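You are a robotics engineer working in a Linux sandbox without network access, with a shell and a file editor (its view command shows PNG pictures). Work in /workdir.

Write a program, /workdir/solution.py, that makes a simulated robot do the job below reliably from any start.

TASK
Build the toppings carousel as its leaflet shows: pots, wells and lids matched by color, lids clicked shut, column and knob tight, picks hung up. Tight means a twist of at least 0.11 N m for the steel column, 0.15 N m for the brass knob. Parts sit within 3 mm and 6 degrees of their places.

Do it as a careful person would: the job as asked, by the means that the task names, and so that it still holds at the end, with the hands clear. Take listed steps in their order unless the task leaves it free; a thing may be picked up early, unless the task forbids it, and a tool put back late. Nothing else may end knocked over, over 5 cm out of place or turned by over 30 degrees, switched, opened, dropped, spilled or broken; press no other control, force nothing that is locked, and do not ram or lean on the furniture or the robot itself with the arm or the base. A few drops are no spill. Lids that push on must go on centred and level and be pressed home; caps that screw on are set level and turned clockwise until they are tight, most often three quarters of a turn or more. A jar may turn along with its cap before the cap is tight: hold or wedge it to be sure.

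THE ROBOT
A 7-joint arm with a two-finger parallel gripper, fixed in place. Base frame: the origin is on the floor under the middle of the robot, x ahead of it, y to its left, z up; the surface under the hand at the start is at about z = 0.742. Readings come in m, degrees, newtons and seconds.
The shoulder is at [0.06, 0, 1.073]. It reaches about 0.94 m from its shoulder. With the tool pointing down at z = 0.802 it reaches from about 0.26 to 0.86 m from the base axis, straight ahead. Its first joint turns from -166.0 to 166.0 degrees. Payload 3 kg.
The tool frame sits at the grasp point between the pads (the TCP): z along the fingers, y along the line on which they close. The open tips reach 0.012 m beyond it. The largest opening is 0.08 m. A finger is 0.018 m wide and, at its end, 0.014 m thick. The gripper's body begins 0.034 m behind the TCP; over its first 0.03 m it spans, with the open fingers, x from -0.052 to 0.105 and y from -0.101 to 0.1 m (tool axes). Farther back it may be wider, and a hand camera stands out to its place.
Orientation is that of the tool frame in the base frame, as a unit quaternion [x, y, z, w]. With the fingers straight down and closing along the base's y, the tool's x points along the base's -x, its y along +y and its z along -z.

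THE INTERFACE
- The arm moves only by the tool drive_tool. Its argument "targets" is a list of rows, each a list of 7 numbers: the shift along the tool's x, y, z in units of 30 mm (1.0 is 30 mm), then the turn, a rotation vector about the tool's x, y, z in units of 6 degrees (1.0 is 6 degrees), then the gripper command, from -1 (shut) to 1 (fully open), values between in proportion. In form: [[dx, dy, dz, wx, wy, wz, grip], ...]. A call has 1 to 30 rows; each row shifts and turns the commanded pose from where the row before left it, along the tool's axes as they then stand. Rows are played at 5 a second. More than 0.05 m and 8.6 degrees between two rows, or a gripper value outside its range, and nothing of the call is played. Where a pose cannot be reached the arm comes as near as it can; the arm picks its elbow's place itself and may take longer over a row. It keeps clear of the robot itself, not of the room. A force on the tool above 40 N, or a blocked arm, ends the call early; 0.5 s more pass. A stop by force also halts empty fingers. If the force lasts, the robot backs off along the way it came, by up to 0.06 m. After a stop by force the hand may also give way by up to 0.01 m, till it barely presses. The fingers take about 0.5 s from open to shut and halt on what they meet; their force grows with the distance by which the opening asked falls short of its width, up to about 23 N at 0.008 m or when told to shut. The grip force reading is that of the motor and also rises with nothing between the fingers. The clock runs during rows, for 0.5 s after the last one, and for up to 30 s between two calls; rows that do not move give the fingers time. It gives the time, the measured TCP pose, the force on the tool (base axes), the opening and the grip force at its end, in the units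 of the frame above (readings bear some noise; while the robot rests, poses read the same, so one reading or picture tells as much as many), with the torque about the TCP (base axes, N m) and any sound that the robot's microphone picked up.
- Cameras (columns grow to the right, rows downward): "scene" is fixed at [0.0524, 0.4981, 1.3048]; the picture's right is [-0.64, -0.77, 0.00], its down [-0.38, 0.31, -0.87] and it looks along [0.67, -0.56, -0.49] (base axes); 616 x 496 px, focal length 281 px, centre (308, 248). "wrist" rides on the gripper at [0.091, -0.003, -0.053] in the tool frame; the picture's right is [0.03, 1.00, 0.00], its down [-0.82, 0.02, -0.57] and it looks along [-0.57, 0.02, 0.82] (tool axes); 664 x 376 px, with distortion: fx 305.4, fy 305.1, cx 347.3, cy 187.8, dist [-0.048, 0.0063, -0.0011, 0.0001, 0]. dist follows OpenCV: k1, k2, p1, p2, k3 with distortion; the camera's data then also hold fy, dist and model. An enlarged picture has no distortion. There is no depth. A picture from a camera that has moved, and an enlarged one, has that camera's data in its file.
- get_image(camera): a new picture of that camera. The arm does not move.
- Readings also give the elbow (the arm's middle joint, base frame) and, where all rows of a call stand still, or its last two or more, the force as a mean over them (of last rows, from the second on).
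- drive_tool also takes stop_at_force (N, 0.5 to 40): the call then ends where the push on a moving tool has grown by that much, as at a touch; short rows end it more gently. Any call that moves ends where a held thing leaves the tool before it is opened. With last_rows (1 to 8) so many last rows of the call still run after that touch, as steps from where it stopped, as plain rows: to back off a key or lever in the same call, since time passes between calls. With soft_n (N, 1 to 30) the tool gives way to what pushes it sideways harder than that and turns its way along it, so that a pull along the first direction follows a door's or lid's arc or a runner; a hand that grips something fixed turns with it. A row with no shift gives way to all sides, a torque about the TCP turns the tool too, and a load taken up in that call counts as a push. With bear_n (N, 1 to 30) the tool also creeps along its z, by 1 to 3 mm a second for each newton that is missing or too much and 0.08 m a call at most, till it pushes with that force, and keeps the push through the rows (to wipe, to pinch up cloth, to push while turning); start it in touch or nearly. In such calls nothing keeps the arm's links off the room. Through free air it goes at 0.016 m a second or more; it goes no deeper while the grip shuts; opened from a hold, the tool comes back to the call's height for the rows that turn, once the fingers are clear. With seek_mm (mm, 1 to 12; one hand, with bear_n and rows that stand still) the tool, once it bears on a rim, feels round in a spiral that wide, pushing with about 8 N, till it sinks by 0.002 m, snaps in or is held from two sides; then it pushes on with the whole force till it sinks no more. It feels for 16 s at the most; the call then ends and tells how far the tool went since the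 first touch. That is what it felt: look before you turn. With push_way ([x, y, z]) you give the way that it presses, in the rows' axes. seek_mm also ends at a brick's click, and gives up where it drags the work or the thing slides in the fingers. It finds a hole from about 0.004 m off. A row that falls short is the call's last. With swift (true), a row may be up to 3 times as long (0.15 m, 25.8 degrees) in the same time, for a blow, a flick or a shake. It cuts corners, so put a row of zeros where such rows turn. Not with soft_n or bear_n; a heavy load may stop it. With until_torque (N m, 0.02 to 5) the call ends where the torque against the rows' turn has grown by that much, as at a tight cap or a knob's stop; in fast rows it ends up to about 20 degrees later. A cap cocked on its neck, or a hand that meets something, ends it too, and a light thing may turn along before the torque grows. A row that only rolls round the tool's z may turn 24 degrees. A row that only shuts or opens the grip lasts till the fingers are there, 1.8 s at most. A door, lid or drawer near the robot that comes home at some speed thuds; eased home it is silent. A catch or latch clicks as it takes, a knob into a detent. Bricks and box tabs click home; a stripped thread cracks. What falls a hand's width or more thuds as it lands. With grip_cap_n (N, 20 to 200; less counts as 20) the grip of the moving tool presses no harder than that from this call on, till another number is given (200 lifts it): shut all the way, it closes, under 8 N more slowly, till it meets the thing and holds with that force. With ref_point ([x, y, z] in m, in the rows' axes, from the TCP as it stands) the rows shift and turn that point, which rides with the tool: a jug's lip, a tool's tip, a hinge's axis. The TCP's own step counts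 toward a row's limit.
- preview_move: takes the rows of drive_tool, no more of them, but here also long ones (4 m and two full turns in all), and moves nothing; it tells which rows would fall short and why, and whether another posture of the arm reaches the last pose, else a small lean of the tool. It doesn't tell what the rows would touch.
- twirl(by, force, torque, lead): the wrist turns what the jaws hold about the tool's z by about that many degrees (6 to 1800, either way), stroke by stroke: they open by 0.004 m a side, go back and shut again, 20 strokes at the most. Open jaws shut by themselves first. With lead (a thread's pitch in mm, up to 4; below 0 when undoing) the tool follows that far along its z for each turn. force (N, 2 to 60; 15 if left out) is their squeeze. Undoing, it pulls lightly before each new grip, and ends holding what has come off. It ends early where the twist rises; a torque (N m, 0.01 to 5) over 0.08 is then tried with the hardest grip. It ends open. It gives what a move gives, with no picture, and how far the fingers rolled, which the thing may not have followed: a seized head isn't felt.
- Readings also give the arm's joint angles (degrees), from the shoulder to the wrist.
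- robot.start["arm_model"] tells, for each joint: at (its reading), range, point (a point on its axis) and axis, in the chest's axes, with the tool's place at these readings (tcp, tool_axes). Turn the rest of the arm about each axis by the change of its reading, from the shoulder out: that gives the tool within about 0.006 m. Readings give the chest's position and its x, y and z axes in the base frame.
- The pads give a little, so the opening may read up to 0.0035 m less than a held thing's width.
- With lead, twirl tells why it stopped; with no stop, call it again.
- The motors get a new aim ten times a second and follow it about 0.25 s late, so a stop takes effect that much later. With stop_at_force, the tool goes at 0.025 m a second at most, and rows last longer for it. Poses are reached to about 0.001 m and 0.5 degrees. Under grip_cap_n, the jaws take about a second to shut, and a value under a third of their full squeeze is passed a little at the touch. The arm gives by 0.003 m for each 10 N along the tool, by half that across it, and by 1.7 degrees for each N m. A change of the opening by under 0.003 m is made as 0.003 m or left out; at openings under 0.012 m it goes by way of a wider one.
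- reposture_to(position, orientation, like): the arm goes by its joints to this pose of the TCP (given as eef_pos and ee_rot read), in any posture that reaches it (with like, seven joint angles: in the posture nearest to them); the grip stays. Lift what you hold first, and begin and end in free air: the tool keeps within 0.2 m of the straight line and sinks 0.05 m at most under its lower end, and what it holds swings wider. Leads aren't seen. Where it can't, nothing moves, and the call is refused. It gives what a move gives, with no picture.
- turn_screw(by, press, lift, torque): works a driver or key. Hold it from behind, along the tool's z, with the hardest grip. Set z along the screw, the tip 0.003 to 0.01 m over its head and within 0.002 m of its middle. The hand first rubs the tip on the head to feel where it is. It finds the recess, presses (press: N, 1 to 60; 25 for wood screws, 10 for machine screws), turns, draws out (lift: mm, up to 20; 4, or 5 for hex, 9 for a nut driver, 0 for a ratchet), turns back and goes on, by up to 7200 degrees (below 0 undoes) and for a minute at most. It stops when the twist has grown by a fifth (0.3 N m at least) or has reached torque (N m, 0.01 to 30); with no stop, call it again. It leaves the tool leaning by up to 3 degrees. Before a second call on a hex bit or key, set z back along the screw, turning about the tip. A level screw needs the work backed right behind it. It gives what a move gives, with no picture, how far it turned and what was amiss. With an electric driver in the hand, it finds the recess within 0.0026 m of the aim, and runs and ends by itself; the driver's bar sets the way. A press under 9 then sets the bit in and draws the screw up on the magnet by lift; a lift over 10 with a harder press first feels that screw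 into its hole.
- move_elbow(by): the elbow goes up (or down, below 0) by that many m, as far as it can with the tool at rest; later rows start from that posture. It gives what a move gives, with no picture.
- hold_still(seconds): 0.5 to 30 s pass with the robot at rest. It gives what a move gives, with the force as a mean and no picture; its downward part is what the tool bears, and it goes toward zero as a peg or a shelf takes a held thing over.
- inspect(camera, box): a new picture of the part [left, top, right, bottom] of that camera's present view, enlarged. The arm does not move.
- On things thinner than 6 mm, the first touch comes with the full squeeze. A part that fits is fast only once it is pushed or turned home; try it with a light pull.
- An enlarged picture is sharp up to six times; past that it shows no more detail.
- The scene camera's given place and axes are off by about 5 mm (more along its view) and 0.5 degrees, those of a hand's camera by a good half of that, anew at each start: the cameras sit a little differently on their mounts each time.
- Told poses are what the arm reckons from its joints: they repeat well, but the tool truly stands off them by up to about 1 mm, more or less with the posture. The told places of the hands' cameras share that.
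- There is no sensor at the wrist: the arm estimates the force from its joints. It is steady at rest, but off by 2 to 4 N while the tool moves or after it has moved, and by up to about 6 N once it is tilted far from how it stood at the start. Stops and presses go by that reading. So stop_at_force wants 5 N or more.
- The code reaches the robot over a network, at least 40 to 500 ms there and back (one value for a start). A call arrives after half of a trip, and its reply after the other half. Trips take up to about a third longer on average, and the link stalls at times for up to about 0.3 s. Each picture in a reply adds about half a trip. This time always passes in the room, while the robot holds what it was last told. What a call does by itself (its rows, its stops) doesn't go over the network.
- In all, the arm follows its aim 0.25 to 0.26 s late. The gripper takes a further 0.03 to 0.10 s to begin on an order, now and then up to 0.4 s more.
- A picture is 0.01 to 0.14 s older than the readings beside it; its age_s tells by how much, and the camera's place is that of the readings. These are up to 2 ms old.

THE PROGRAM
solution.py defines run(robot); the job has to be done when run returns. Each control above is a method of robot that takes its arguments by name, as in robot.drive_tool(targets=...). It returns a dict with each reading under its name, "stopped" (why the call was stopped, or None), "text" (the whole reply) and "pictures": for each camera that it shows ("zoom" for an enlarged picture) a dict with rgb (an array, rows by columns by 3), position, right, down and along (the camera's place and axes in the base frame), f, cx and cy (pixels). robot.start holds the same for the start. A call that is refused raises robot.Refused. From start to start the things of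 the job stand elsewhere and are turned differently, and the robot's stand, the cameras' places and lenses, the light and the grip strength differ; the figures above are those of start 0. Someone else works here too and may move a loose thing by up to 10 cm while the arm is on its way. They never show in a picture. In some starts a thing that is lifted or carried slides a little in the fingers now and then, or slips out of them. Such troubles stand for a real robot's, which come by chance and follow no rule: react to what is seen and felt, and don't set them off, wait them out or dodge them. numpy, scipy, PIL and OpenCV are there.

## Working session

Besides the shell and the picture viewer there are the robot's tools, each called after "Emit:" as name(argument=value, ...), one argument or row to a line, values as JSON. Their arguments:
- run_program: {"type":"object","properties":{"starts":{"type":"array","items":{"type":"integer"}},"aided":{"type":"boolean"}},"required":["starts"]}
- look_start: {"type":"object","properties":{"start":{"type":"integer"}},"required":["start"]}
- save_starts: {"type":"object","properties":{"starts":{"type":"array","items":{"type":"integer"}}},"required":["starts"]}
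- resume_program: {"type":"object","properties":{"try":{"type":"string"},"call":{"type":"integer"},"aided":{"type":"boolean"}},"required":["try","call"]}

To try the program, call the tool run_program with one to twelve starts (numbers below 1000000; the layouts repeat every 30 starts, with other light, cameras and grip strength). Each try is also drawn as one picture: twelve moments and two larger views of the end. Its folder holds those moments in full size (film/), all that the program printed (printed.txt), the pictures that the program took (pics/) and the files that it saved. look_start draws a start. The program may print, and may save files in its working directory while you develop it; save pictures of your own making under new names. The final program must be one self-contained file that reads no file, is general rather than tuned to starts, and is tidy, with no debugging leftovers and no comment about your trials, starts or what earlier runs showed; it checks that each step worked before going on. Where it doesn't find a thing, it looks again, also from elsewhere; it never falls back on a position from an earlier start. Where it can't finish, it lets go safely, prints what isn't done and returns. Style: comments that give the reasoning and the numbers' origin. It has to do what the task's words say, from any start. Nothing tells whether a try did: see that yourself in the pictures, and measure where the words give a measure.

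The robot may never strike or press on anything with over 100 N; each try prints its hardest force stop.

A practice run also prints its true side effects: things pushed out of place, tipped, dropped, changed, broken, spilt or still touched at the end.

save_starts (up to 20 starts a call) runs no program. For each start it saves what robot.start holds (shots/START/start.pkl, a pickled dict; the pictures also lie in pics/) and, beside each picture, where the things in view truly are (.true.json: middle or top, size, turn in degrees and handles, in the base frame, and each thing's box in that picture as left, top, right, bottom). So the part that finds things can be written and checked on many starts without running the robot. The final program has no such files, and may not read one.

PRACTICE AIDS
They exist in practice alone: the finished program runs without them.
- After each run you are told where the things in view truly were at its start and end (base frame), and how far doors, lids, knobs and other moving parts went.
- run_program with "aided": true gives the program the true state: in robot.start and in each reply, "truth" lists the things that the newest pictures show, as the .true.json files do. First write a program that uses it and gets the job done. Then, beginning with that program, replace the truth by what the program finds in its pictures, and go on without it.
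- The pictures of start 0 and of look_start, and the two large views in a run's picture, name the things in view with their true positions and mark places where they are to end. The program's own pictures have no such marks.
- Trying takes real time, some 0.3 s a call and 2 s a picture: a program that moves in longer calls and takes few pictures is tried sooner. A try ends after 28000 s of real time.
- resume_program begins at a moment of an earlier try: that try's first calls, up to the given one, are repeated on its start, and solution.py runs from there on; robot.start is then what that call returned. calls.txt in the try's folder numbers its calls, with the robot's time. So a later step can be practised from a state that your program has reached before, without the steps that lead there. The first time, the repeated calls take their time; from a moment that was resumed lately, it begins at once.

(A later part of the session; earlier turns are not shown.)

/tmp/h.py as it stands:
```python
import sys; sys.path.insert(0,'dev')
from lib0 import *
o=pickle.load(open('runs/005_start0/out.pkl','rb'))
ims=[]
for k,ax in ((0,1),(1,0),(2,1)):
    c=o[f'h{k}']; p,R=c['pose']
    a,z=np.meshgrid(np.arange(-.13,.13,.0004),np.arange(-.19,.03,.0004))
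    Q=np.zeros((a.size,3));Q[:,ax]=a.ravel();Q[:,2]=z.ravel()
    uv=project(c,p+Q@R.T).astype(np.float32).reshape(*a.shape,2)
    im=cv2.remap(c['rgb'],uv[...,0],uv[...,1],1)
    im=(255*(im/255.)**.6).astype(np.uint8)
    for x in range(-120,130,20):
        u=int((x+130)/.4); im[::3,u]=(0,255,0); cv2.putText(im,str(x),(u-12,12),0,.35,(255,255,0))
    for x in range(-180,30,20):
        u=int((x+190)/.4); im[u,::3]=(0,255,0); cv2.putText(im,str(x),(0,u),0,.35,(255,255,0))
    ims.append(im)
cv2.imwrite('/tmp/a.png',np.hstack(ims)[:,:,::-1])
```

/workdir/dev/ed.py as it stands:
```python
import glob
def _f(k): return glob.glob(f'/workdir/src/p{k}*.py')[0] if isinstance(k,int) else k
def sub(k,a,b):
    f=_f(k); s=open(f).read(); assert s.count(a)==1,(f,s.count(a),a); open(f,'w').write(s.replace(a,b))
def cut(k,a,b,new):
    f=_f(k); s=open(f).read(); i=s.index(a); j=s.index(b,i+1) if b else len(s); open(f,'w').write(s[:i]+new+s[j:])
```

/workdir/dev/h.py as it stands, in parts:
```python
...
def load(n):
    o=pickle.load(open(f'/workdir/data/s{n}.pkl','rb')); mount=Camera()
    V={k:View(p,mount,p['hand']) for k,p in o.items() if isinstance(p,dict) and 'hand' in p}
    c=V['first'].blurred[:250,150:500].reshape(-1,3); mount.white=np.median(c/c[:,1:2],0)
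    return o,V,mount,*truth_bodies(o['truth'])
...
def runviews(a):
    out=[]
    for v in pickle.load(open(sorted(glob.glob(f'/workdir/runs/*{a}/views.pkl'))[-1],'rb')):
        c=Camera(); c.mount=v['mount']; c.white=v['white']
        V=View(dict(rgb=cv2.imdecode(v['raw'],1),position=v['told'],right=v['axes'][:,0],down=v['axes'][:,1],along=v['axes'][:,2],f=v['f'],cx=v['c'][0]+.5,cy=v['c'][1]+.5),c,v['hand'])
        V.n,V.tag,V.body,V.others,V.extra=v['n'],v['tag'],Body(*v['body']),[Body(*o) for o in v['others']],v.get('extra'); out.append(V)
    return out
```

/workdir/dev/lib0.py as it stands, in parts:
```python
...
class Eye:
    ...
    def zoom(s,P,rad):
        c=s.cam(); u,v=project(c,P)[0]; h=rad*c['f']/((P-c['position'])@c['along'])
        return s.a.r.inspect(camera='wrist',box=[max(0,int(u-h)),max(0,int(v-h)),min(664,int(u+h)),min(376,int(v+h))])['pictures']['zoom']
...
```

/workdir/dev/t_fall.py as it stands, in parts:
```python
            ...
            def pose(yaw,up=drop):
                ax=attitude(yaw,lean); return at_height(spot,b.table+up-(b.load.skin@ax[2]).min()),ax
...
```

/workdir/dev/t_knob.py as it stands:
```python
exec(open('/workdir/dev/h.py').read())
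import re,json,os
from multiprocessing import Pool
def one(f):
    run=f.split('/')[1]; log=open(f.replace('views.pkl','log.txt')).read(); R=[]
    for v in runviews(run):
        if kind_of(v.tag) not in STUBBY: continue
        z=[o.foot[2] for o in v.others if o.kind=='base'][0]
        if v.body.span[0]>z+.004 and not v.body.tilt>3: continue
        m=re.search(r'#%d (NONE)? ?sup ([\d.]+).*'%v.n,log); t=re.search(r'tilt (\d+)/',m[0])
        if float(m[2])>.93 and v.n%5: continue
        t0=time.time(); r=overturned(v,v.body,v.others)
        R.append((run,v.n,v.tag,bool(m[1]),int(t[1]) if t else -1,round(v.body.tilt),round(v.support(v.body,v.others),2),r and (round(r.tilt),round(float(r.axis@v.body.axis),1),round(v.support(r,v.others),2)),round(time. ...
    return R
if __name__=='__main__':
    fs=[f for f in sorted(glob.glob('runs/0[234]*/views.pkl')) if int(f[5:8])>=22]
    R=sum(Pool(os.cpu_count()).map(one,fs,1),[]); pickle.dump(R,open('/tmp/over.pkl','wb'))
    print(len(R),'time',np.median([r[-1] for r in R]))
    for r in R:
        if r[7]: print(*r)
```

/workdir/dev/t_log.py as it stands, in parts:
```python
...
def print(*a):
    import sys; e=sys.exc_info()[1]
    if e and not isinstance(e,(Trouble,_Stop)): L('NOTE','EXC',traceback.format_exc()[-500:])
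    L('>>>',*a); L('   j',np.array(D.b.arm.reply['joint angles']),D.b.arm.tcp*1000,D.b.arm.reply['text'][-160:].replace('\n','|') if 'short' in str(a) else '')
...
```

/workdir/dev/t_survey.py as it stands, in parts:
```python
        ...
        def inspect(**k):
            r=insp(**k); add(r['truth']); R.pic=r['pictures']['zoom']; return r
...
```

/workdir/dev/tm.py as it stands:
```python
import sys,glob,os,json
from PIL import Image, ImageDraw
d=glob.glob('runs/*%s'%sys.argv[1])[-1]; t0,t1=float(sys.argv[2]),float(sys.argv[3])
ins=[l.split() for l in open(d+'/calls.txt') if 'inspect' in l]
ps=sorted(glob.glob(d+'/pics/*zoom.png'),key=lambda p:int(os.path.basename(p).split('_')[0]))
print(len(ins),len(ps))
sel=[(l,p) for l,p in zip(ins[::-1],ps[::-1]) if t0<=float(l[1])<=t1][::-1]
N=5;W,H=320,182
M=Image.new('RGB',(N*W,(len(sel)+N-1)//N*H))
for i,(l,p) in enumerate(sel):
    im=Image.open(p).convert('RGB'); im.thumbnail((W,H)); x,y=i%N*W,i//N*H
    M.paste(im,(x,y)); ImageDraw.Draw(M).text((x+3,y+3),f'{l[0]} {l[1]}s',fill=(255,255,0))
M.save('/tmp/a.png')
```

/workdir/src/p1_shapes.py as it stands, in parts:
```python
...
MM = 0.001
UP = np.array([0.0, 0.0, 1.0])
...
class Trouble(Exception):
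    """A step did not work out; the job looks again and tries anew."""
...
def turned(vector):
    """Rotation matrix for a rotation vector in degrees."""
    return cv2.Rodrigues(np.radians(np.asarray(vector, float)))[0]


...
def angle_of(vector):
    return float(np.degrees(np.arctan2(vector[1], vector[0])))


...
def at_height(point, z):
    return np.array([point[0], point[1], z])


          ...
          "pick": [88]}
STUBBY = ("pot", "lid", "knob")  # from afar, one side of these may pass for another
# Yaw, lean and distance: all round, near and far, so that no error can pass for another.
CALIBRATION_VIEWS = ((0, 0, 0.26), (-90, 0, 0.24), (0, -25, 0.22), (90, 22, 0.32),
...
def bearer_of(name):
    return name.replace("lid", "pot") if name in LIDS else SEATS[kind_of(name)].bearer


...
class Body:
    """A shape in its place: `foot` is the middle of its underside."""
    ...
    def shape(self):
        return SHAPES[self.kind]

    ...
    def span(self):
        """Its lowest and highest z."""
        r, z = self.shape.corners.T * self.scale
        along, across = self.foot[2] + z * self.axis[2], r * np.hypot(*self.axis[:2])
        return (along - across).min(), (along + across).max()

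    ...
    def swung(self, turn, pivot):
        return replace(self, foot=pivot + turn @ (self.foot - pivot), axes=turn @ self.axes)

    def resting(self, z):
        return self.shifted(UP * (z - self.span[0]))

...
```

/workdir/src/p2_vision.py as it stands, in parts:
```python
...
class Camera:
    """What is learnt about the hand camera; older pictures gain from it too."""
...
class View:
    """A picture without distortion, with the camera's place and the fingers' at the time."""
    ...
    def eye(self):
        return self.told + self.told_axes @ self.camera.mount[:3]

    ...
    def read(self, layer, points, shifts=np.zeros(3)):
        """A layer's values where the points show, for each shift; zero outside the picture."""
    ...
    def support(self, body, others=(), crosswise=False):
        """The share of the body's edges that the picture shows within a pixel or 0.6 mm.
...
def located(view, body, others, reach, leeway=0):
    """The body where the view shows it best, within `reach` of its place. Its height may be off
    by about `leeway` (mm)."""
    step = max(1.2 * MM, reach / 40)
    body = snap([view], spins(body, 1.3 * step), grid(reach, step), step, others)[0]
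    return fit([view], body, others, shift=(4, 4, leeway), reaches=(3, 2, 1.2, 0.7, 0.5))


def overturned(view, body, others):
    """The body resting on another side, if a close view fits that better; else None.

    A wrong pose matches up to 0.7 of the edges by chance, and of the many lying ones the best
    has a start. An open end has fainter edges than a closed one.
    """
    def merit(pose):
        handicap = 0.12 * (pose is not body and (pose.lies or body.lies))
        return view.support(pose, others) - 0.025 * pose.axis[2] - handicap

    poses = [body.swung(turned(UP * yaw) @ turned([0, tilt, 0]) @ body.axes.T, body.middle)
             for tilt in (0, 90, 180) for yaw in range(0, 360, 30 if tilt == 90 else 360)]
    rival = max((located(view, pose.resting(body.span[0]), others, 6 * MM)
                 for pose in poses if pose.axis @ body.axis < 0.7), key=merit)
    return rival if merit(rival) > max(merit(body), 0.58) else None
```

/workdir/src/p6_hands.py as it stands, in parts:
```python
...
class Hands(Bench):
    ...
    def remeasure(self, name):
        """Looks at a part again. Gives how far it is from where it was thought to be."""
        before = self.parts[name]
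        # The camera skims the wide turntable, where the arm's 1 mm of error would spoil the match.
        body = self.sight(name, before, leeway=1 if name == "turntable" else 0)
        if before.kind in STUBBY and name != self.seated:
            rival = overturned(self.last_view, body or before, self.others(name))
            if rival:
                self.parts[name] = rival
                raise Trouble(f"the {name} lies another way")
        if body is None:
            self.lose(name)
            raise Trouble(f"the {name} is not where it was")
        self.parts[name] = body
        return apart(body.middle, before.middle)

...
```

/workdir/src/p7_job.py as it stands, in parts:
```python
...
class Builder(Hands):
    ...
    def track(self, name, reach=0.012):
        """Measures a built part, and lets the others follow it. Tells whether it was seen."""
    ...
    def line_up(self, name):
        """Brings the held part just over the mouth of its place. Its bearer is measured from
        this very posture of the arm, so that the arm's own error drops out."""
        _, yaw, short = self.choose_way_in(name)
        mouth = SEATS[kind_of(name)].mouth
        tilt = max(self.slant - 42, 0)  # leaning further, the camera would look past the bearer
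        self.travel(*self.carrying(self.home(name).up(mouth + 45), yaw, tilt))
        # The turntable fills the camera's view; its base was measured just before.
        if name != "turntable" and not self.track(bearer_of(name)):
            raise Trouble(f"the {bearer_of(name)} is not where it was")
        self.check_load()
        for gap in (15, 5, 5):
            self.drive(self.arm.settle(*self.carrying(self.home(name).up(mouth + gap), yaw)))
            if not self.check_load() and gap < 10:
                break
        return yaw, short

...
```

```bash
cd /workdir && cat > /tmp/e.py <<'E'
exec(open('/workdir/dev/ed.py').read())
cut(2,'''    poses = [body.swung(turned(UP * yaw) @''','''    return rival if''','''    rests = [body.swung(turned(UP * yaw) @ turned([0, tilt, 0]) @ body.axes.T, body.middle)
             for tilt in (0, 90, 180) for yaw in range(0, 360, 30 if tilt == 90 else 360)]
    poses = [pose.resting(body.span[0]) for pose in rests if abs(pose.axis @ body.axis) < 0.9]
    poses.append(body.swung(turned(180 * body.axes[:, 0]), body.middle))
    rival = max((located(view, pose, others, 6 * MM) for pose in poses), key=merit)
''')
sub(1,'''STUBBY = ("pot", "lid", "knob")  # from afar, one side of these may pass for another
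''','')
sub(6,'''        if before.kind in STUBBY and name != self.seated:
''','''        if before.kind in ("lid", "knob") and name != self.seated:  # from afar, sides look alike
''')
f=_f(2); s=open(f).read().rstrip('\n')+'\n'; open(f,'w').write(s)
# 3: the covered base
sub(7,'''        # The turntable fills the camera's view; its base was measured just before.
        if name != "turntable" and not self.track(bearer_of(name)):
            raise Trouble(f"the {bearer_of(name)} is not where it was")
''','''        # The held turntable fills the camera's view; its base was measured just before. Once on,
        # it leaves only the stud in sight, which is enough to aim at but too small to search for.
        landmark = "turntable" if name == "column" else bearer_of(name)
        if name != "turntable" and not self.track(landmark):
            raise Trouble(f"the {landmark} is not where it was")
        if name == "column":
            self.track("base", 2 * MM)
''')
E
python3 /tmp/e.py; sed -i "s/not in STUBBY/not in ('lid','knob')/" dev/t_knob.py
cat > /tmp/q.py <<'E'
exec(open('/workdir/dev/h.py').read())
import json,os
d='runs/048_start46500'
ins=[l.split() for l in open(d+'/calls.txt') if 'inspect' in l]
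ps=sorted(glob.glob(d+'/pics/*zoom.png'),key=lambda p:int(os.path.basename(p).split('_')[0]))
c=Camera(); c.mount=runviews('050_start46500')[0].camera.mount
ims=[];nm=[]
for l,p in zip(ins,ps):
    if int(l[0]) not in (629,634,669,671,684,695,855,882,885,895): continue
    J=json.load(open(p[:-3]+'json')); J['rgb']=cv2.imread(p)[...,::-1]
    v=View(J,c,(np.zeros(3),np.eye(3),.08))
    ray=v.told_axes@[(v.rgb.shape[1]/2-v.centre[0])/v.f,(v.rgb.shape[0]/2-v.centre[1])/v.f,1]
    at=v.eye+ray*(.753-v.eye[2])/ray[2]
    b=Body('knob',at_height(at,.7424),np.eye(3),.941); out=[]
    for b in (b,b.swung(turned([0,180,0]),b.middle)):
        b=located(v,b,[],.012); r=overturned(v,b,[])
        out.append((round(v.support(b),2),r and (round(r.tilt),round(angle_of(r.axis)),round(v.support(r),2))))
    print(l[0],out)
E
python3 /tmp/q.py; awk '{print $2,$4}' runs/048_start37525/calls.txt | awk '{b=int($1/50); c[b]=c[b] substr($2,1,1)} END{for(i=2;i<20;i++) printf "%d %s | ", i*50, c[i]}'
```

```text
629 [(0.51, (90, -109, 0.81)), (0.42, (90, -108, 0.72))]
634 [(0.36, (90, -109, 0.76)), (0.49, (90, -109, 0.76))]
669 [(0.52, (90, -109, 0.84)), (0.58, (90, -109, 0.83))]
671 [(0.59, (90, -110, 0.82)), (0.51, (90, -110, 0.8))]
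684 [(0.48, (90, -161, 0.94)), (0.33, (90, -161, 0.94))]
695 [(0.5, (90, -160, 0.94)), (0.53, (90, -160, 0.92))]
855 [(0.48, (90, -108, 0.94)), (0.56, (90, -108, 0.94))]
882 [(0.47, (90, -108, 0.87)), (0.45, (90, -108, 0.86))]
885 [(0.42, None), (0.47, (90, -108, 0.79))]
895 [(0.97, None), (0.75, (0, -135, 0.97))]
100 ddiddiddiddiiddddidddidddddii | 150 diddiddiddiddddddidddiddidididi | 200 didddiddiddiddddddiddddiddid | 250 didddddddrdiddddiddid | 300 diddddididdiddddddiddddddddiididi | 350 ddiddiiddddiddddiddddddddiddddidd | 400  | 450 tddddddddddd | 500 tddddddddddddddddddiididdddiddid | 550 diiddddiddddidddddiididdiddiddiiddddi | 600 ddddidddddiididdddiddidddiiddddidd | 650 didddddiididdddiddiddiidddidid | 700 ddddiididdddiddiddiiddddiddddidddd | 750 diiddiddddiddiddiiddididddddddd | 800 dddddddddiididdddiddiddiddidid | 850 dddddiidiidiiddidididi | 900 dididdddddiididdiddid | 950 didddddiddddiddidddiiddddidi | 
```

```bash
cd /workdir && python3 dev/tm.py 048_start37525 825 1000
```

```text
251 251
```

View /tmp/a.png

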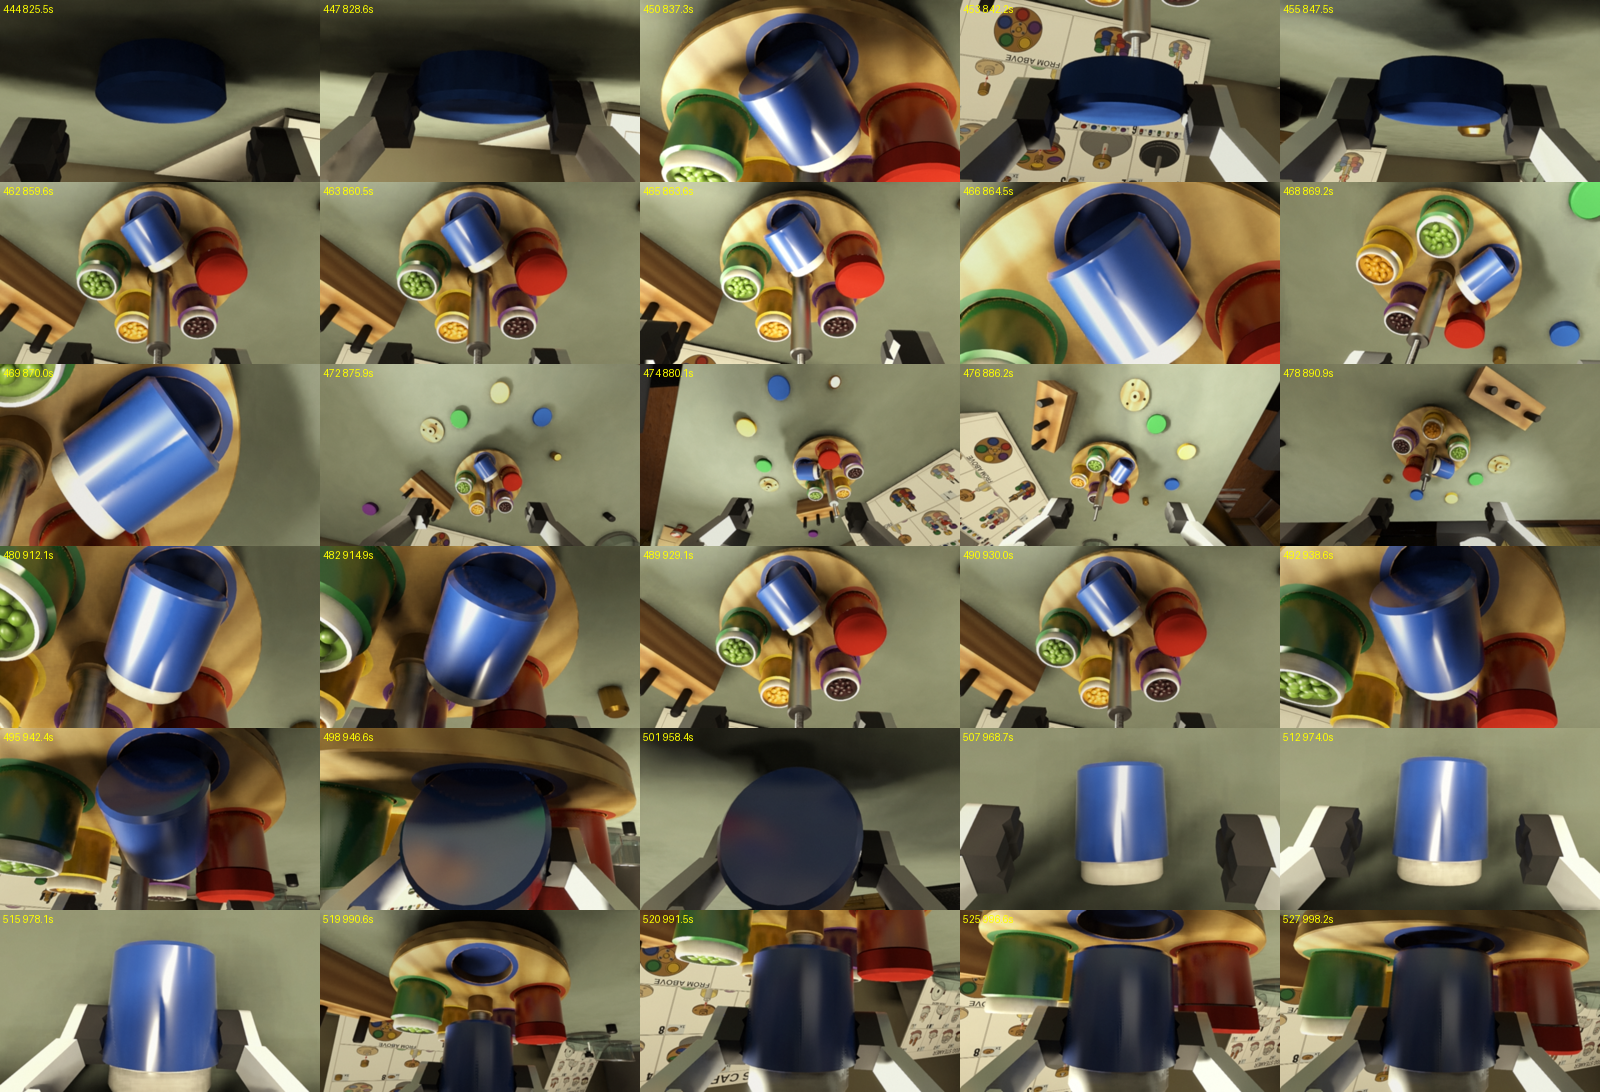

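```bash
cd /workdir && python3 dev/tm.py 048_start37525 745 830; ls runs/048_start37525/film; awk '$2>765 && $2<842 {printf "%s %s %s; ", $1,$2,substr($4,1,1)}' runs/048_start37525/calls.txt
```

```text
251 251
00_0s.png
01_49s.png
02_113s.png
03_163s.png
04_238s.png
05_339s.png
06_501s.png
07_692s.png
08_962s.png
09_1189s.png
10_1440s.png
11_1652s.png
403 765.9 d; 404 766.8 d; 405 767.7 d; 406 767.9 i; 407 769.5 d; 408 771.5 d; 409 771.7 i; 410 773.1 d; 411 776.8 d; 412 777.0 i; 413 777.4 i; 414 779.6 d; 415 780.5 d; 416 780.7 i; 417 782.1 d; 418 782.3 i; 419 785.9 d; 420 787.5 d; 421 788.8 d; 422 790.0 d; 423 791.9 d; 424 794.4 d; 425 797.3 d; 426 799.0 d; 427 800.1 d; 428 801.6 d; 429 802.7 d; 430 803.8 d; 431 804.8 d; 432 805.9 d; 433 807.0 d; 434 808.1 d; 435 811.0 d; 436 811.2 i; 437 812.1 i; 438 819.8 d; 439 820.0 i; 440 822.6 d; 441 823.5 d; 442 824.4 d; 443 825.3 d; 444 825.5 i; 445 827.1 d; 446 828.4 d; 447 828.6 i; 448 830.0 d; 449 837.1 d; 450 837.3 i; 451 838.7 d; 
```

View /tmp/a.png

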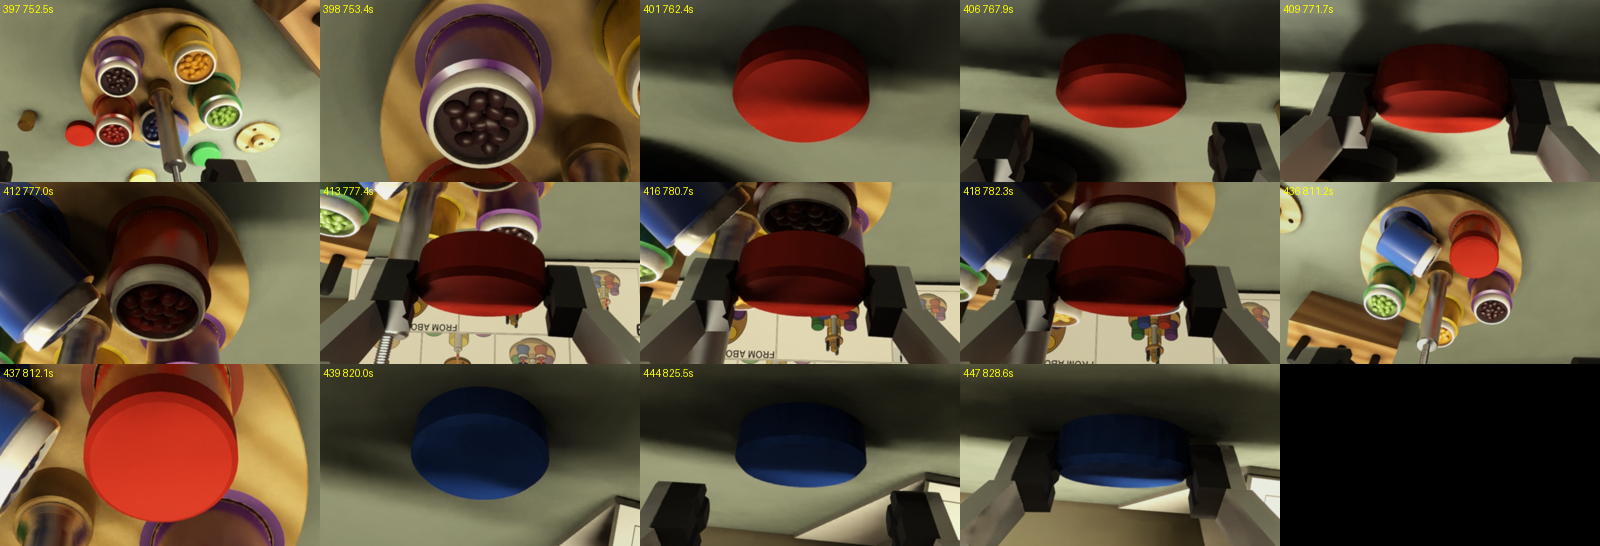

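```bash
cd /workdir && sed -n 800,953p old/v7/solution.py; cat > /tmp/q.py <<'E'
exec(open('/workdir/dev/h.py').read())
import json,os
d='runs/048_start37525'
ins=[l.split() for l in open(d+'/calls.txt') if 'inspect' in l]
ps=sorted(glob.glob(d+'/pics/*zoom.png'),key=lambda p:int(os.path.basename(p).split('_')[0]))
for l,p in zip(ins,ps):
    if int(l[0]) in (397,401,406,409,412): print(l[0],open(p[:-3]+'json').read()[:150])
E
python3 /tmp/q.py
```

```text
    root = np.array([[-11, 11, -34], [11, 27, -17]]) * MM
    return [(box + [0, width / 2, 0]) * [1, side, 1]
            for box in (pad, shank, root) for side in (1, -1)]


# The rest of the hand, likewise: palm, its upper part, plug, camera, its bracket and wrist.
# From the robot's data and the scene camera's pictures, rounded outwards.
HAND = np.array([[[-23, -102, -60], [23, 102, -34]], [[-32, -102, -110], [32, 102, -60]],
                 [[-52, -18, -85], [-20, 18, -44]], [[74, -17, -85], [107, 17, -49]],
                 [[20, -17, -100], [80, 17, -68]], [[-46, -90, -270], [62, 50, -106]]]) * MM
FOREARM = 0.06  # its radius; to one side it bulges out 0.09 further


class Chain:
    """The arm's joints, to tell beforehand whether a pose is within comfortable reach."""

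    def __init__(self, start):
        model, chest = start["arm_model"], np.array(start["chest axes"])
        self.at, self.range = np.array(model["at"]), np.array(model["range"])
        self.points = start["chest position"] + np.array(model["point"]) @ chest
        self.axes = np.array(model["axis"]) @ chest
        self.tcp = np.array(start["eef_pos"])
        self.tool = Rotation.from_quat(start["ee_rot"]).as_matrix()

    def forward(self, angles):
        turn, shift, points, axes = np.eye(3), np.zeros(3), [], []
        for point, axis, angle in zip(self.points, self.axes, angles - self.at):
            points.append(turn @ point + shift)
            axes.append(turn @ axis)
            turn = turn @ turned(axis * angle)
            shift = points[-1] - turn @ point
        return turn @ self.tcp + shift, turn @ self.tool, np.array(points), np.array(axes)

    def posture(self, tcp, axes):
        """Joint angles for a pose, with the elbow up; None where there are none."""
        way = bearing(tcp)
        roll = wrapped(way - yaw_of(axes), self.range[6].mean())
        angles = np.array([way, 25, 0, 115, 0, 40, roll])
        free = [0, 1, 3, 4, 5, 6]
        for _ in range(16):
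            place, tool, points, hinges = self.forward(angles)
            miss = np.r_[tcp - place, cv2.Rodrigues(axes @ tool.T)[0].ravel()]
            if abs(miss).max() < 5e-4:
                # The arm is longest with its elbow at 27 degrees; 39 leaves 4 mm to spare.
                spare = np.minimum(angles - self.range[:, 0], self.range[:, 1] - angles)
                fits = angles[3] > 39 and (spare > [5, 5, 5, 4, 15, 6, 14]).all()
                return angles if fits else None
            slope = np.c_[np.cross(hinges, place - points), hinges][free]
            step = np.linalg.solve(slope @ slope.T + 1e-5 * np.eye(6), slope @ miss)
            angles[free] += np.degrees(step / max(1, abs(step).max() / 0.6))
        return None

    def within_reach(self, tcp, axes):
        """This place, drawn toward the middle of the arm's range as far as need be."""
        way = 0.55 - apart(tcp)
        for shift in np.linspace(0, way, int(abs(way) / 0.01) + 1):
            if self.posture(tcp + heading(bearing(tcp)) * shift, axes) is not None:
                return tcp + heading(bearing(tcp)) * shift
        return tcp

    def forearm(self, angles):
        """Middles of balls that make up the wrist and the nearer half of the forearm."""
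        _, _, points, axes = self.forward(angles)
        line = np.linspace(points[5], (points[3] + points[5]) / 2, 4)
        return np.vstack([line + axes[5] * bulge for bulge in (0, 0.045, 0.09)])


class Arm:
    """Turns poses into the rows of drive_tool and keeps the newest readings."""

    def __init__(self, robot):
        self.robot, self.chain = robot, Chain(robot.start)
        self.opening = WIDEST
        self.heard = ""
        self.note(robot.start)
        self.lens = robot.start["pictures"]["wrist"]
        self.lens_at = self.axes.T @ (self.lens["position"] - self.tcp)
        self.lens_axes = self.axes.T @ np.c_[self.lens["right"], self.lens["down"],
                                             self.lens["along"]]
        self.camera = Camera()

    def note(self, reply, aim=None):
        """Takes in a reply. Rows count from the commanded pose, which is never told, so it is
        reckoned: the last aim, drawn a little toward the readings. Taking them in full would
        make the arm hunt, since its joints stick by up to 1 mm."""
        self.reply = reply
        self.tcp = np.array(reply["eef_pos"], float)
        self.axes = Rotation.from_quat(reply["ee_rot"]).as_matrix()
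        self.width = reply["width"]
        self.joints = reply["joint angles"]
        # How far the elbow has wandered round the shoulder, or the wrist has turned over.
        self.askew = max(abs(self.joints[0] - bearing(self.tcp)), abs(self.joints[4]) - 45)
        self.heard += str(reply.get("heard") or "")
        remarks = [remark for remark in ("arm leant on", "out of reach") if remark in reply["text"]]
        self.stopped = reply["stopped"] or ", ".join(remarks)
        self.aim = self.tcp, self.axes
        if aim and not self.stopped and np.linalg.norm(aim[0] - self.tcp) < 4 * MM:
            self.aim = (aim[0] + 0.4 * (self.tcp - aim[0]),
                        aim[1] @ turned(0.4 * turn_of(aim[1].T @ self.axes)))
        return self.stopped

    def follow(self, poses, pace, **options):
        """Drives through poses, at most `pace` a row. Gives why it stopped.

        A call takes 30 rows of under 8.6 degrees, in units of 30 mm and 6 degrees (robot's data).
        """
        poses = list(poses)
        while poses:
            rows, (tcp, axes) = [], self.aim
            while poses and len(rows) < 30:
                shift, turn = poses[0][0] - tcp, turn_of(axes.T @ poses[0][1])
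                count = int(max(np.linalg.norm(shift) / pace, np.linalg.norm(turn) / 7.5)) + 1
                rows.append([*axes.T @ shift / count / 0.03, *turn / count / 6,
                             2 * self.opening / WIDEST - 1])
                tcp, axes = tcp + shift / count, axes @ turned(turn / count)
                if count == 1:
                    poses.pop(0)
            if self.note(self.robot.drive_tool(targets=np.array(rows).tolist(), **options),
                         (tcp, axes)):
                break
        return self.stopped

    def move(self, tcp, axes=None, pace=0.02, **options):
        return self.follow([(tcp, self.aim[1] if axes is None else axes)], pace, **options)

    def roll(self, angle):
        """Turns the tool about its own axis, clockwise as seen from behind."""
        return self.move(self.aim[0], self.aim[1] @ turned(UP * angle))

    def feel(self, tcp, axes=None, pace=1.5 * MM, force=8):
        """Moves till it meets something; gives how far it then is from its goal. The force is
        only an estimate, off by 4 to 6 N (robot's data), so a stop has to come twice."""
        for attempt in range(5):
            before = self.tcp
            stopped = self.move(tcp, axes, pace, stop_at_force=force)
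            if "force" not in stopped or attempt and np.linalg.norm(self.tcp - before) < MM:
                break
        return float(np.linalg.norm(self.tcp - tcp))

    def stay(self, rows, **options):
        return self.follow([self.aim] * rows, 1.0, **options)

    def jaws(self, opening):
        self.opening = float(np.clip(opening, 0, WIDEST))
        if "force" in self.stay(2):  # such a stop halts the fingers too
            self.stay(2)

    def settle(self, tcp, axes):
        """Moves warily to a pose, and takes out what the joints' sticking leaves."""
        for _ in range(4):
            if self.move(tcp, axes, 5 * MM, stop_at_force=15) or apart(self.tcp, tcp) < 0.3 * MM:
                break
        return self.stopped

397 {"position": [0.8095, 0.3039, 1.0233], "right": [0.2766, -0.9607, -0.0241], "down": [-0.8127, -0.2473, 0.5276], "along": [-0.5129, -0.1263, -0.8491], 
401 {"position": [0.4095, 0.2738, 0.8419], "right": [-0.1771, 0.9835, -0.0381], "down": [0.6627, 0.1478, 0.7342], "along": [0.7277, 0.1048, -0.6779], "f":
406 {"position": [0.4095, 0.274, 0.8018], "right": [-0.1766, 0.9838, -0.0302], "down": [0.6638, 0.1417, 0.7345], "along": [0.7268, 0.1097, -0.678], "f": 6
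409 {"position": [0.4091, 0.2738, 0.7844], "right": [-0.1769, 0.9835, -0.0361], "down": [0.6675, 0.1469, 0.73], "along": [0.7232, 0.1051, -0.6826], "f": 6
412 {"position": [0.5072, 0.258, 0.9192], "right": [-0.0351, 0.9989, -0.0314], "down": [0.6823, 0.0469, 0.7296], "along": [0.7303, 0.0042, -0.6832], "f": 
```

```bash
cd /workdir && cat > solution.py <<'E'
def run(robot):
    s=robot.start
    print({k:s[k] for k in ('time_s','eef_pos','ee_rot','joint angles','elbow','wrist_force','width') if k in s}, s.get('heard'))
    robot.inspect(camera='scene',box=[150,170,370,350])
E
```

```text
(no output)
```

Emit:
resume_program(
  try="048_start37525",
  call=400,
)

```text
start 37525: the program ran to its end; ended at 763 s after 1 calls; force stops 0; side effects: none; picture: runs/051_start37525/film.png
truly, at the start (base frame, m): carousel base middle [0.65, 0.213, 0.778], turned 179.0 degrees; brass ring middle [0.755, -0.073, 0.747], turned 131.0 degrees; bamboo turntable middle [0.752, 0.548, 0.757], turned -79.0 degrees; pick hanger middle [0.577, 0.017, 0.749], turned -105.0 degrees; red topping pot middle [0.501, 0.446, 0.767], turned -101.0 degrees; blue topping pot middle [0.399, 0.335, 0.767], turned 100.0 degrees; green topping pot middle [0.548, 0.619, 0.767], turned 103.0 degrees; yellow topping pot middle [0.361, 0.444, 0.767], turned 179.0 degrees; purple topping pot middle [0.591, 0.433, 0.767], turned 94.0 degrees; fruit pick middle [0.78, 0.107, 0.791], turned -18.0 degrees; fruit pick middle [0.759, 0.065, 0.791], turned -7.0 degrees; fruit pick middle [0.739, 0.022, 0.791], turned -132.0 degrees; steel column middle [0.776, 0.233, 0.799], turned 79.0 degrees; brass knob middle [0.819, 0.258, 0.753], turned 146.0 degrees; red pot lid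 middle [0.552, 0.268, 0.748], turned 68.0 degrees; blue pot lid middle [0.901, -0.009, 0.748], turned -78.0 degrees
truly, at the end (base frame, m): carousel base middle [0.65, 0.213, 0.778], turned 178.0 degrees; bamboo turntable middle [0.65, 0.213, 0.787], turned -132.0 degrees; red topping pot middle [0.605, 0.255, 0.802], turned 178.0 degrees; blue topping pot middle [0.61, 0.196, 0.808], turned 118.0 degrees; green topping pot middle [0.663, 0.153, 0.802], turned 144.0 degrees; yellow topping pot middle [0.712, 0.207, 0.802], turned -102.0 degrees; purple topping pot middle [0.676, 0.271, 0.802], turned 140.0 degrees; fruit pick middle [0.78, 0.107, 0.791], turned -18.0 degrees; fruit pick middle [0.759, 0.065, 0.791], turned -7.0 degrees; fruit pick middle [0.739, 0.022, 0.791], turned -132.0 degrees; steel column middle [0.65, 0.213, 0.862], turned 65.0 degrees; brass knob middle [0.516, 0.367, 0.753], turned 163.0 degrees; red pot lid middle [0.506, 0.285, 0.748], turned 76.0 degrees; blue pot lid middle [0.901, -0.009, 0.748], turned -78.0 degrees; green pot lid middle [0.52, 0.079, 0.748], turned 58.0 degrees; yellow pot lid middle [0.423, 0.155, 0.748], turned 86.0 degrees
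{'time_s': 762.2, 'eef_pos': [0.5035, 0.2844, 0.8147], 'ee_rot': [-0.072, 0.989, 0.007, 0.131], 'joint angles': [38.3, 22.3, -8.1, 138.4, -28.2, 6.5, 50.5], 'elbow': [0.221, 0.112, 1.334], 'wrist_force': [0.0, 0.1, 0.3], 'width': 0.0605} None
```

Emit:
resume_program(
  try="048_start37525",
  call=399,
)

```text
start 37525: the program ran to its end; ended at 761 s after 1 calls; force stops 0; side effects: none; picture: runs/052_start37525/film.png
truly, at the start (base frame, m): carousel base middle [0.65, 0.213, 0.778], turned 179.0 degrees; brass ring middle [0.755, -0.073, 0.747], turned 131.0 degrees; bamboo turntable middle [0.752, 0.548, 0.757], turned -79.0 degrees; pick hanger middle [0.577, 0.017, 0.749], turned -105.0 degrees; red topping pot middle [0.501, 0.446, 0.767], turned -101.0 degrees; blue topping pot middle [0.399, 0.335, 0.767], turned 100.0 degrees; green topping pot middle [0.548, 0.619, 0.767], turned 103.0 degrees; yellow topping pot middle [0.361, 0.444, 0.767], turned 179.0 degrees; purple topping pot middle [0.591, 0.433, 0.767], turned 94.0 degrees; fruit pick middle [0.78, 0.107, 0.791], turned -18.0 degrees; fruit pick middle [0.759, 0.065, 0.791], turned -7.0 degrees; fruit pick middle [0.739, 0.022, 0.791], turned -132.0 degrees; steel column middle [0.776, 0.233, 0.799], turned 79.0 degrees; brass knob middle [0.819, 0.258, 0.753], turned 146.0 degrees; red pot lid middle [0.552, 0.268, 0.748], turned 68.0 degrees; blue pot lid middle [0.901, -0.009, 0.748], turned -78.0 degrees
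truly, at the end (base frame, m): carousel base middle [0.65, 0.213, 0.778], turned 178.0 degrees; bamboo turntable middle [0.65, 0.213, 0.787], turned -132.0 degrees; red topping pot middle [0.605, 0.255, 0.802], turned 178.0 degrees; blue topping pot middle [0.61, 0.196, 0.808], turned 118.0 degrees; green topping pot middle [0.663, 0.153, 0.802], turned 144.0 degrees; yellow topping pot middle [0.712, 0.207, 0.802], turned -102.0 degrees; purple topping pot middle [0.676, 0.271, 0.802], turned 140.0 degrees; fruit pick middle [0.78, 0.107, 0.791], turned -18.0 degrees; fruit pick middle [0.759, 0.065, 0.791], turned -7.0 degrees; fruit pick middle [0.739, 0.022, 0.791], turned -132.0 degrees; steel column middle [0.65, 0.213, 0.862], turned 65.0 degrees; brass knob middle [0.516, 0.367, 0.753], turned 163.0 degrees; red pot lid middle [0.506, 0.285, 0.748], turned 76.0 degrees; blue pot lid middle [0.901, -0.009, 0.748], turned -78.0 degrees; green pot lid middle [0.52, 0.079, 0.748], turned 58.0 degrees; yellow pot lid middle [0.423, 0.155, 0.748], turned 86.0 degrees
{'time_s': 760.9, 'eef_pos': [0.5033, 0.2844, 0.8205], 'ee_rot': [-0.071, 0.989, 0.007, 0.132], 'joint angles': [38.0, 21.4, -7.6, 138.6, -27.9, 7.1, 50.3], 'elbow': [0.217, 0.109, 1.337], 'wrist_force': [-0.8, -0.2, -0.3], 'width': 0.0605} None
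```

Emit:
resume_program(
  try="048_start37525",
  call=398,
)

```text
start 37525: the program ran to its end; ended at 754 s after 1 calls; force stops 0; side effects: none; picture: runs/053_start37525/film.png
truly, at the start (base frame, m): carousel base middle [0.65, 0.213, 0.778], turned 179.0 degrees; brass ring middle [0.755, -0.073, 0.747], turned 131.0 degrees; bamboo turntable middle [0.752, 0.548, 0.757], turned -79.0 degrees; pick hanger middle [0.577, 0.017, 0.749], turned -105.0 degrees; red topping pot middle [0.501, 0.446, 0.767], turned -101.0 degrees; blue topping pot middle [0.399, 0.335, 0.767], turned 100.0 degrees; green topping pot middle [0.548, 0.619, 0.767], turned 103.0 degrees; yellow topping pot middle [0.361, 0.444, 0.767], turned 179.0 degrees; purple topping pot middle [0.591, 0.433, 0.767], turned 94.0 degrees; fruit pick middle [0.78, 0.107, 0.791], turned -18.0 degrees; fruit pick middle [0.759, 0.065, 0.791], turned -7.0 degrees; fruit pick middle [0.739, 0.022, 0.791], turned -132.0 degrees; steel column middle [0.776, 0.233, 0.799], turned 79.0 degrees; brass knob middle [0.819, 0.258, 0.753], turned 146.0 degrees; red pot lid middle [0.552, 0.268, 0.748], turned 68.0 degrees; blue pot lid middle [0.901, -0.009, 0.748], turned -78.0 degrees
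truly, at the end (base frame, m): bamboo turntable middle [0.65, 0.213, 0.787], turned -132.0 degrees; pick hanger middle [0.577, 0.017, 0.749], turned -105.0 degrees; red topping pot middle [0.605, 0.255, 0.802], turned 178.0 degrees; blue topping pot middle [0.61, 0.196, 0.808], turned 118.0 degrees; green topping pot middle [0.663, 0.153, 0.802], turned 144.0 degrees; yellow topping pot middle [0.712, 0.207, 0.802], turned -102.0 degrees; purple topping pot middle [0.676, 0.271, 0.802], turned 140.0 degrees; fruit pick middle [0.78, 0.107, 0.791], turned -18.0 degrees; fruit pick middle [0.759, 0.065, 0.791], turned -7.0 degrees; fruit pick middle [0.739, 0.022, 0.791], turned -132.0 degrees; steel column middle [0.65, 0.213, 0.862], turned 65.0 degrees; brass knob middle [0.516, 0.367, 0.753], turned 163.0 degrees; red pot lid middle [0.506, 0.285, 0.748], turned 76.0 degrees; blue pot lid middle [0.901, -0.009, 0.748], turned -78.0 degrees; green pot lid middle [0.52, 0.079, 0.748], turned 58.0 degrees; yellow pot lid middle [0.423, 0.155, 0.748], turned 86.0 degrees
{'time_s': 753.4, 'eef_pos': [0.7268, 0.2869, 0.9719], 'ee_rot': [0.993, 0.12, 0.003, -0.001], 'joint angles': [-8.0, 46.1, 44.9, 78.0, -33.0, 68.9, -154.2], 'elbow': [0.3341, 0.0199, 1.2501], 'wrist_force': [0.2, 0.2, 0.2], 'width': 0.0797} None
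```

```bash
cd /workdir && cat src/p*.py | grep -v '#DEV' > solution.py && python3 dev/lint.py solution.py && python3 -c "import solution" && wc -l solution.py && cat dev/tm.py && ls runs 2>/dev/null | tail -5; ls
```

```text
unused globals ['run']
unread attrs set()
long []
2002 solution.py
import sys,glob,os,json
from PIL import Image, ImageDraw
d=glob.glob('runs/*%s'%sys.argv[1])[-1]; t0,t1=float(sys.argv[2]),float(sys.argv[3])
ins=[l.split() for l in open(d+'/calls.txt') if 'inspect' in l]
ps=sorted(glob.glob(d+'/pics/*zoom.png'),key=lambda p:int(os.path.basename(p).split('_')[0]))
print(len(ins),len(ps))
sel=[(l,p) for l,p in zip(ins[::-1],ps[::-1]) if t0<=float(l[1])<=t1][::-1]
N=5;W,H=320,182
M=Image.new('RGB',(N*W,(len(sel)+N-1)//N*H))
for i,(l,p) in enumerate(sel):
    im=Image.open(p).convert('RGB'); im.thumbnail((W,H)); x,y=i%N*W,i//N*H
    M.paste(im,(x,y)); ImageDraw.Draw(M).text((x+3,y+3),f'{l[0]} {l[1]}s',fill=(255,255,0))
M.save('/tmp/a.png')
049_start45017
050_start46500
051_start37525
052_start37525
053_start37525
data
dev
old
pics
runs
shots
solution.py
src
start0
```

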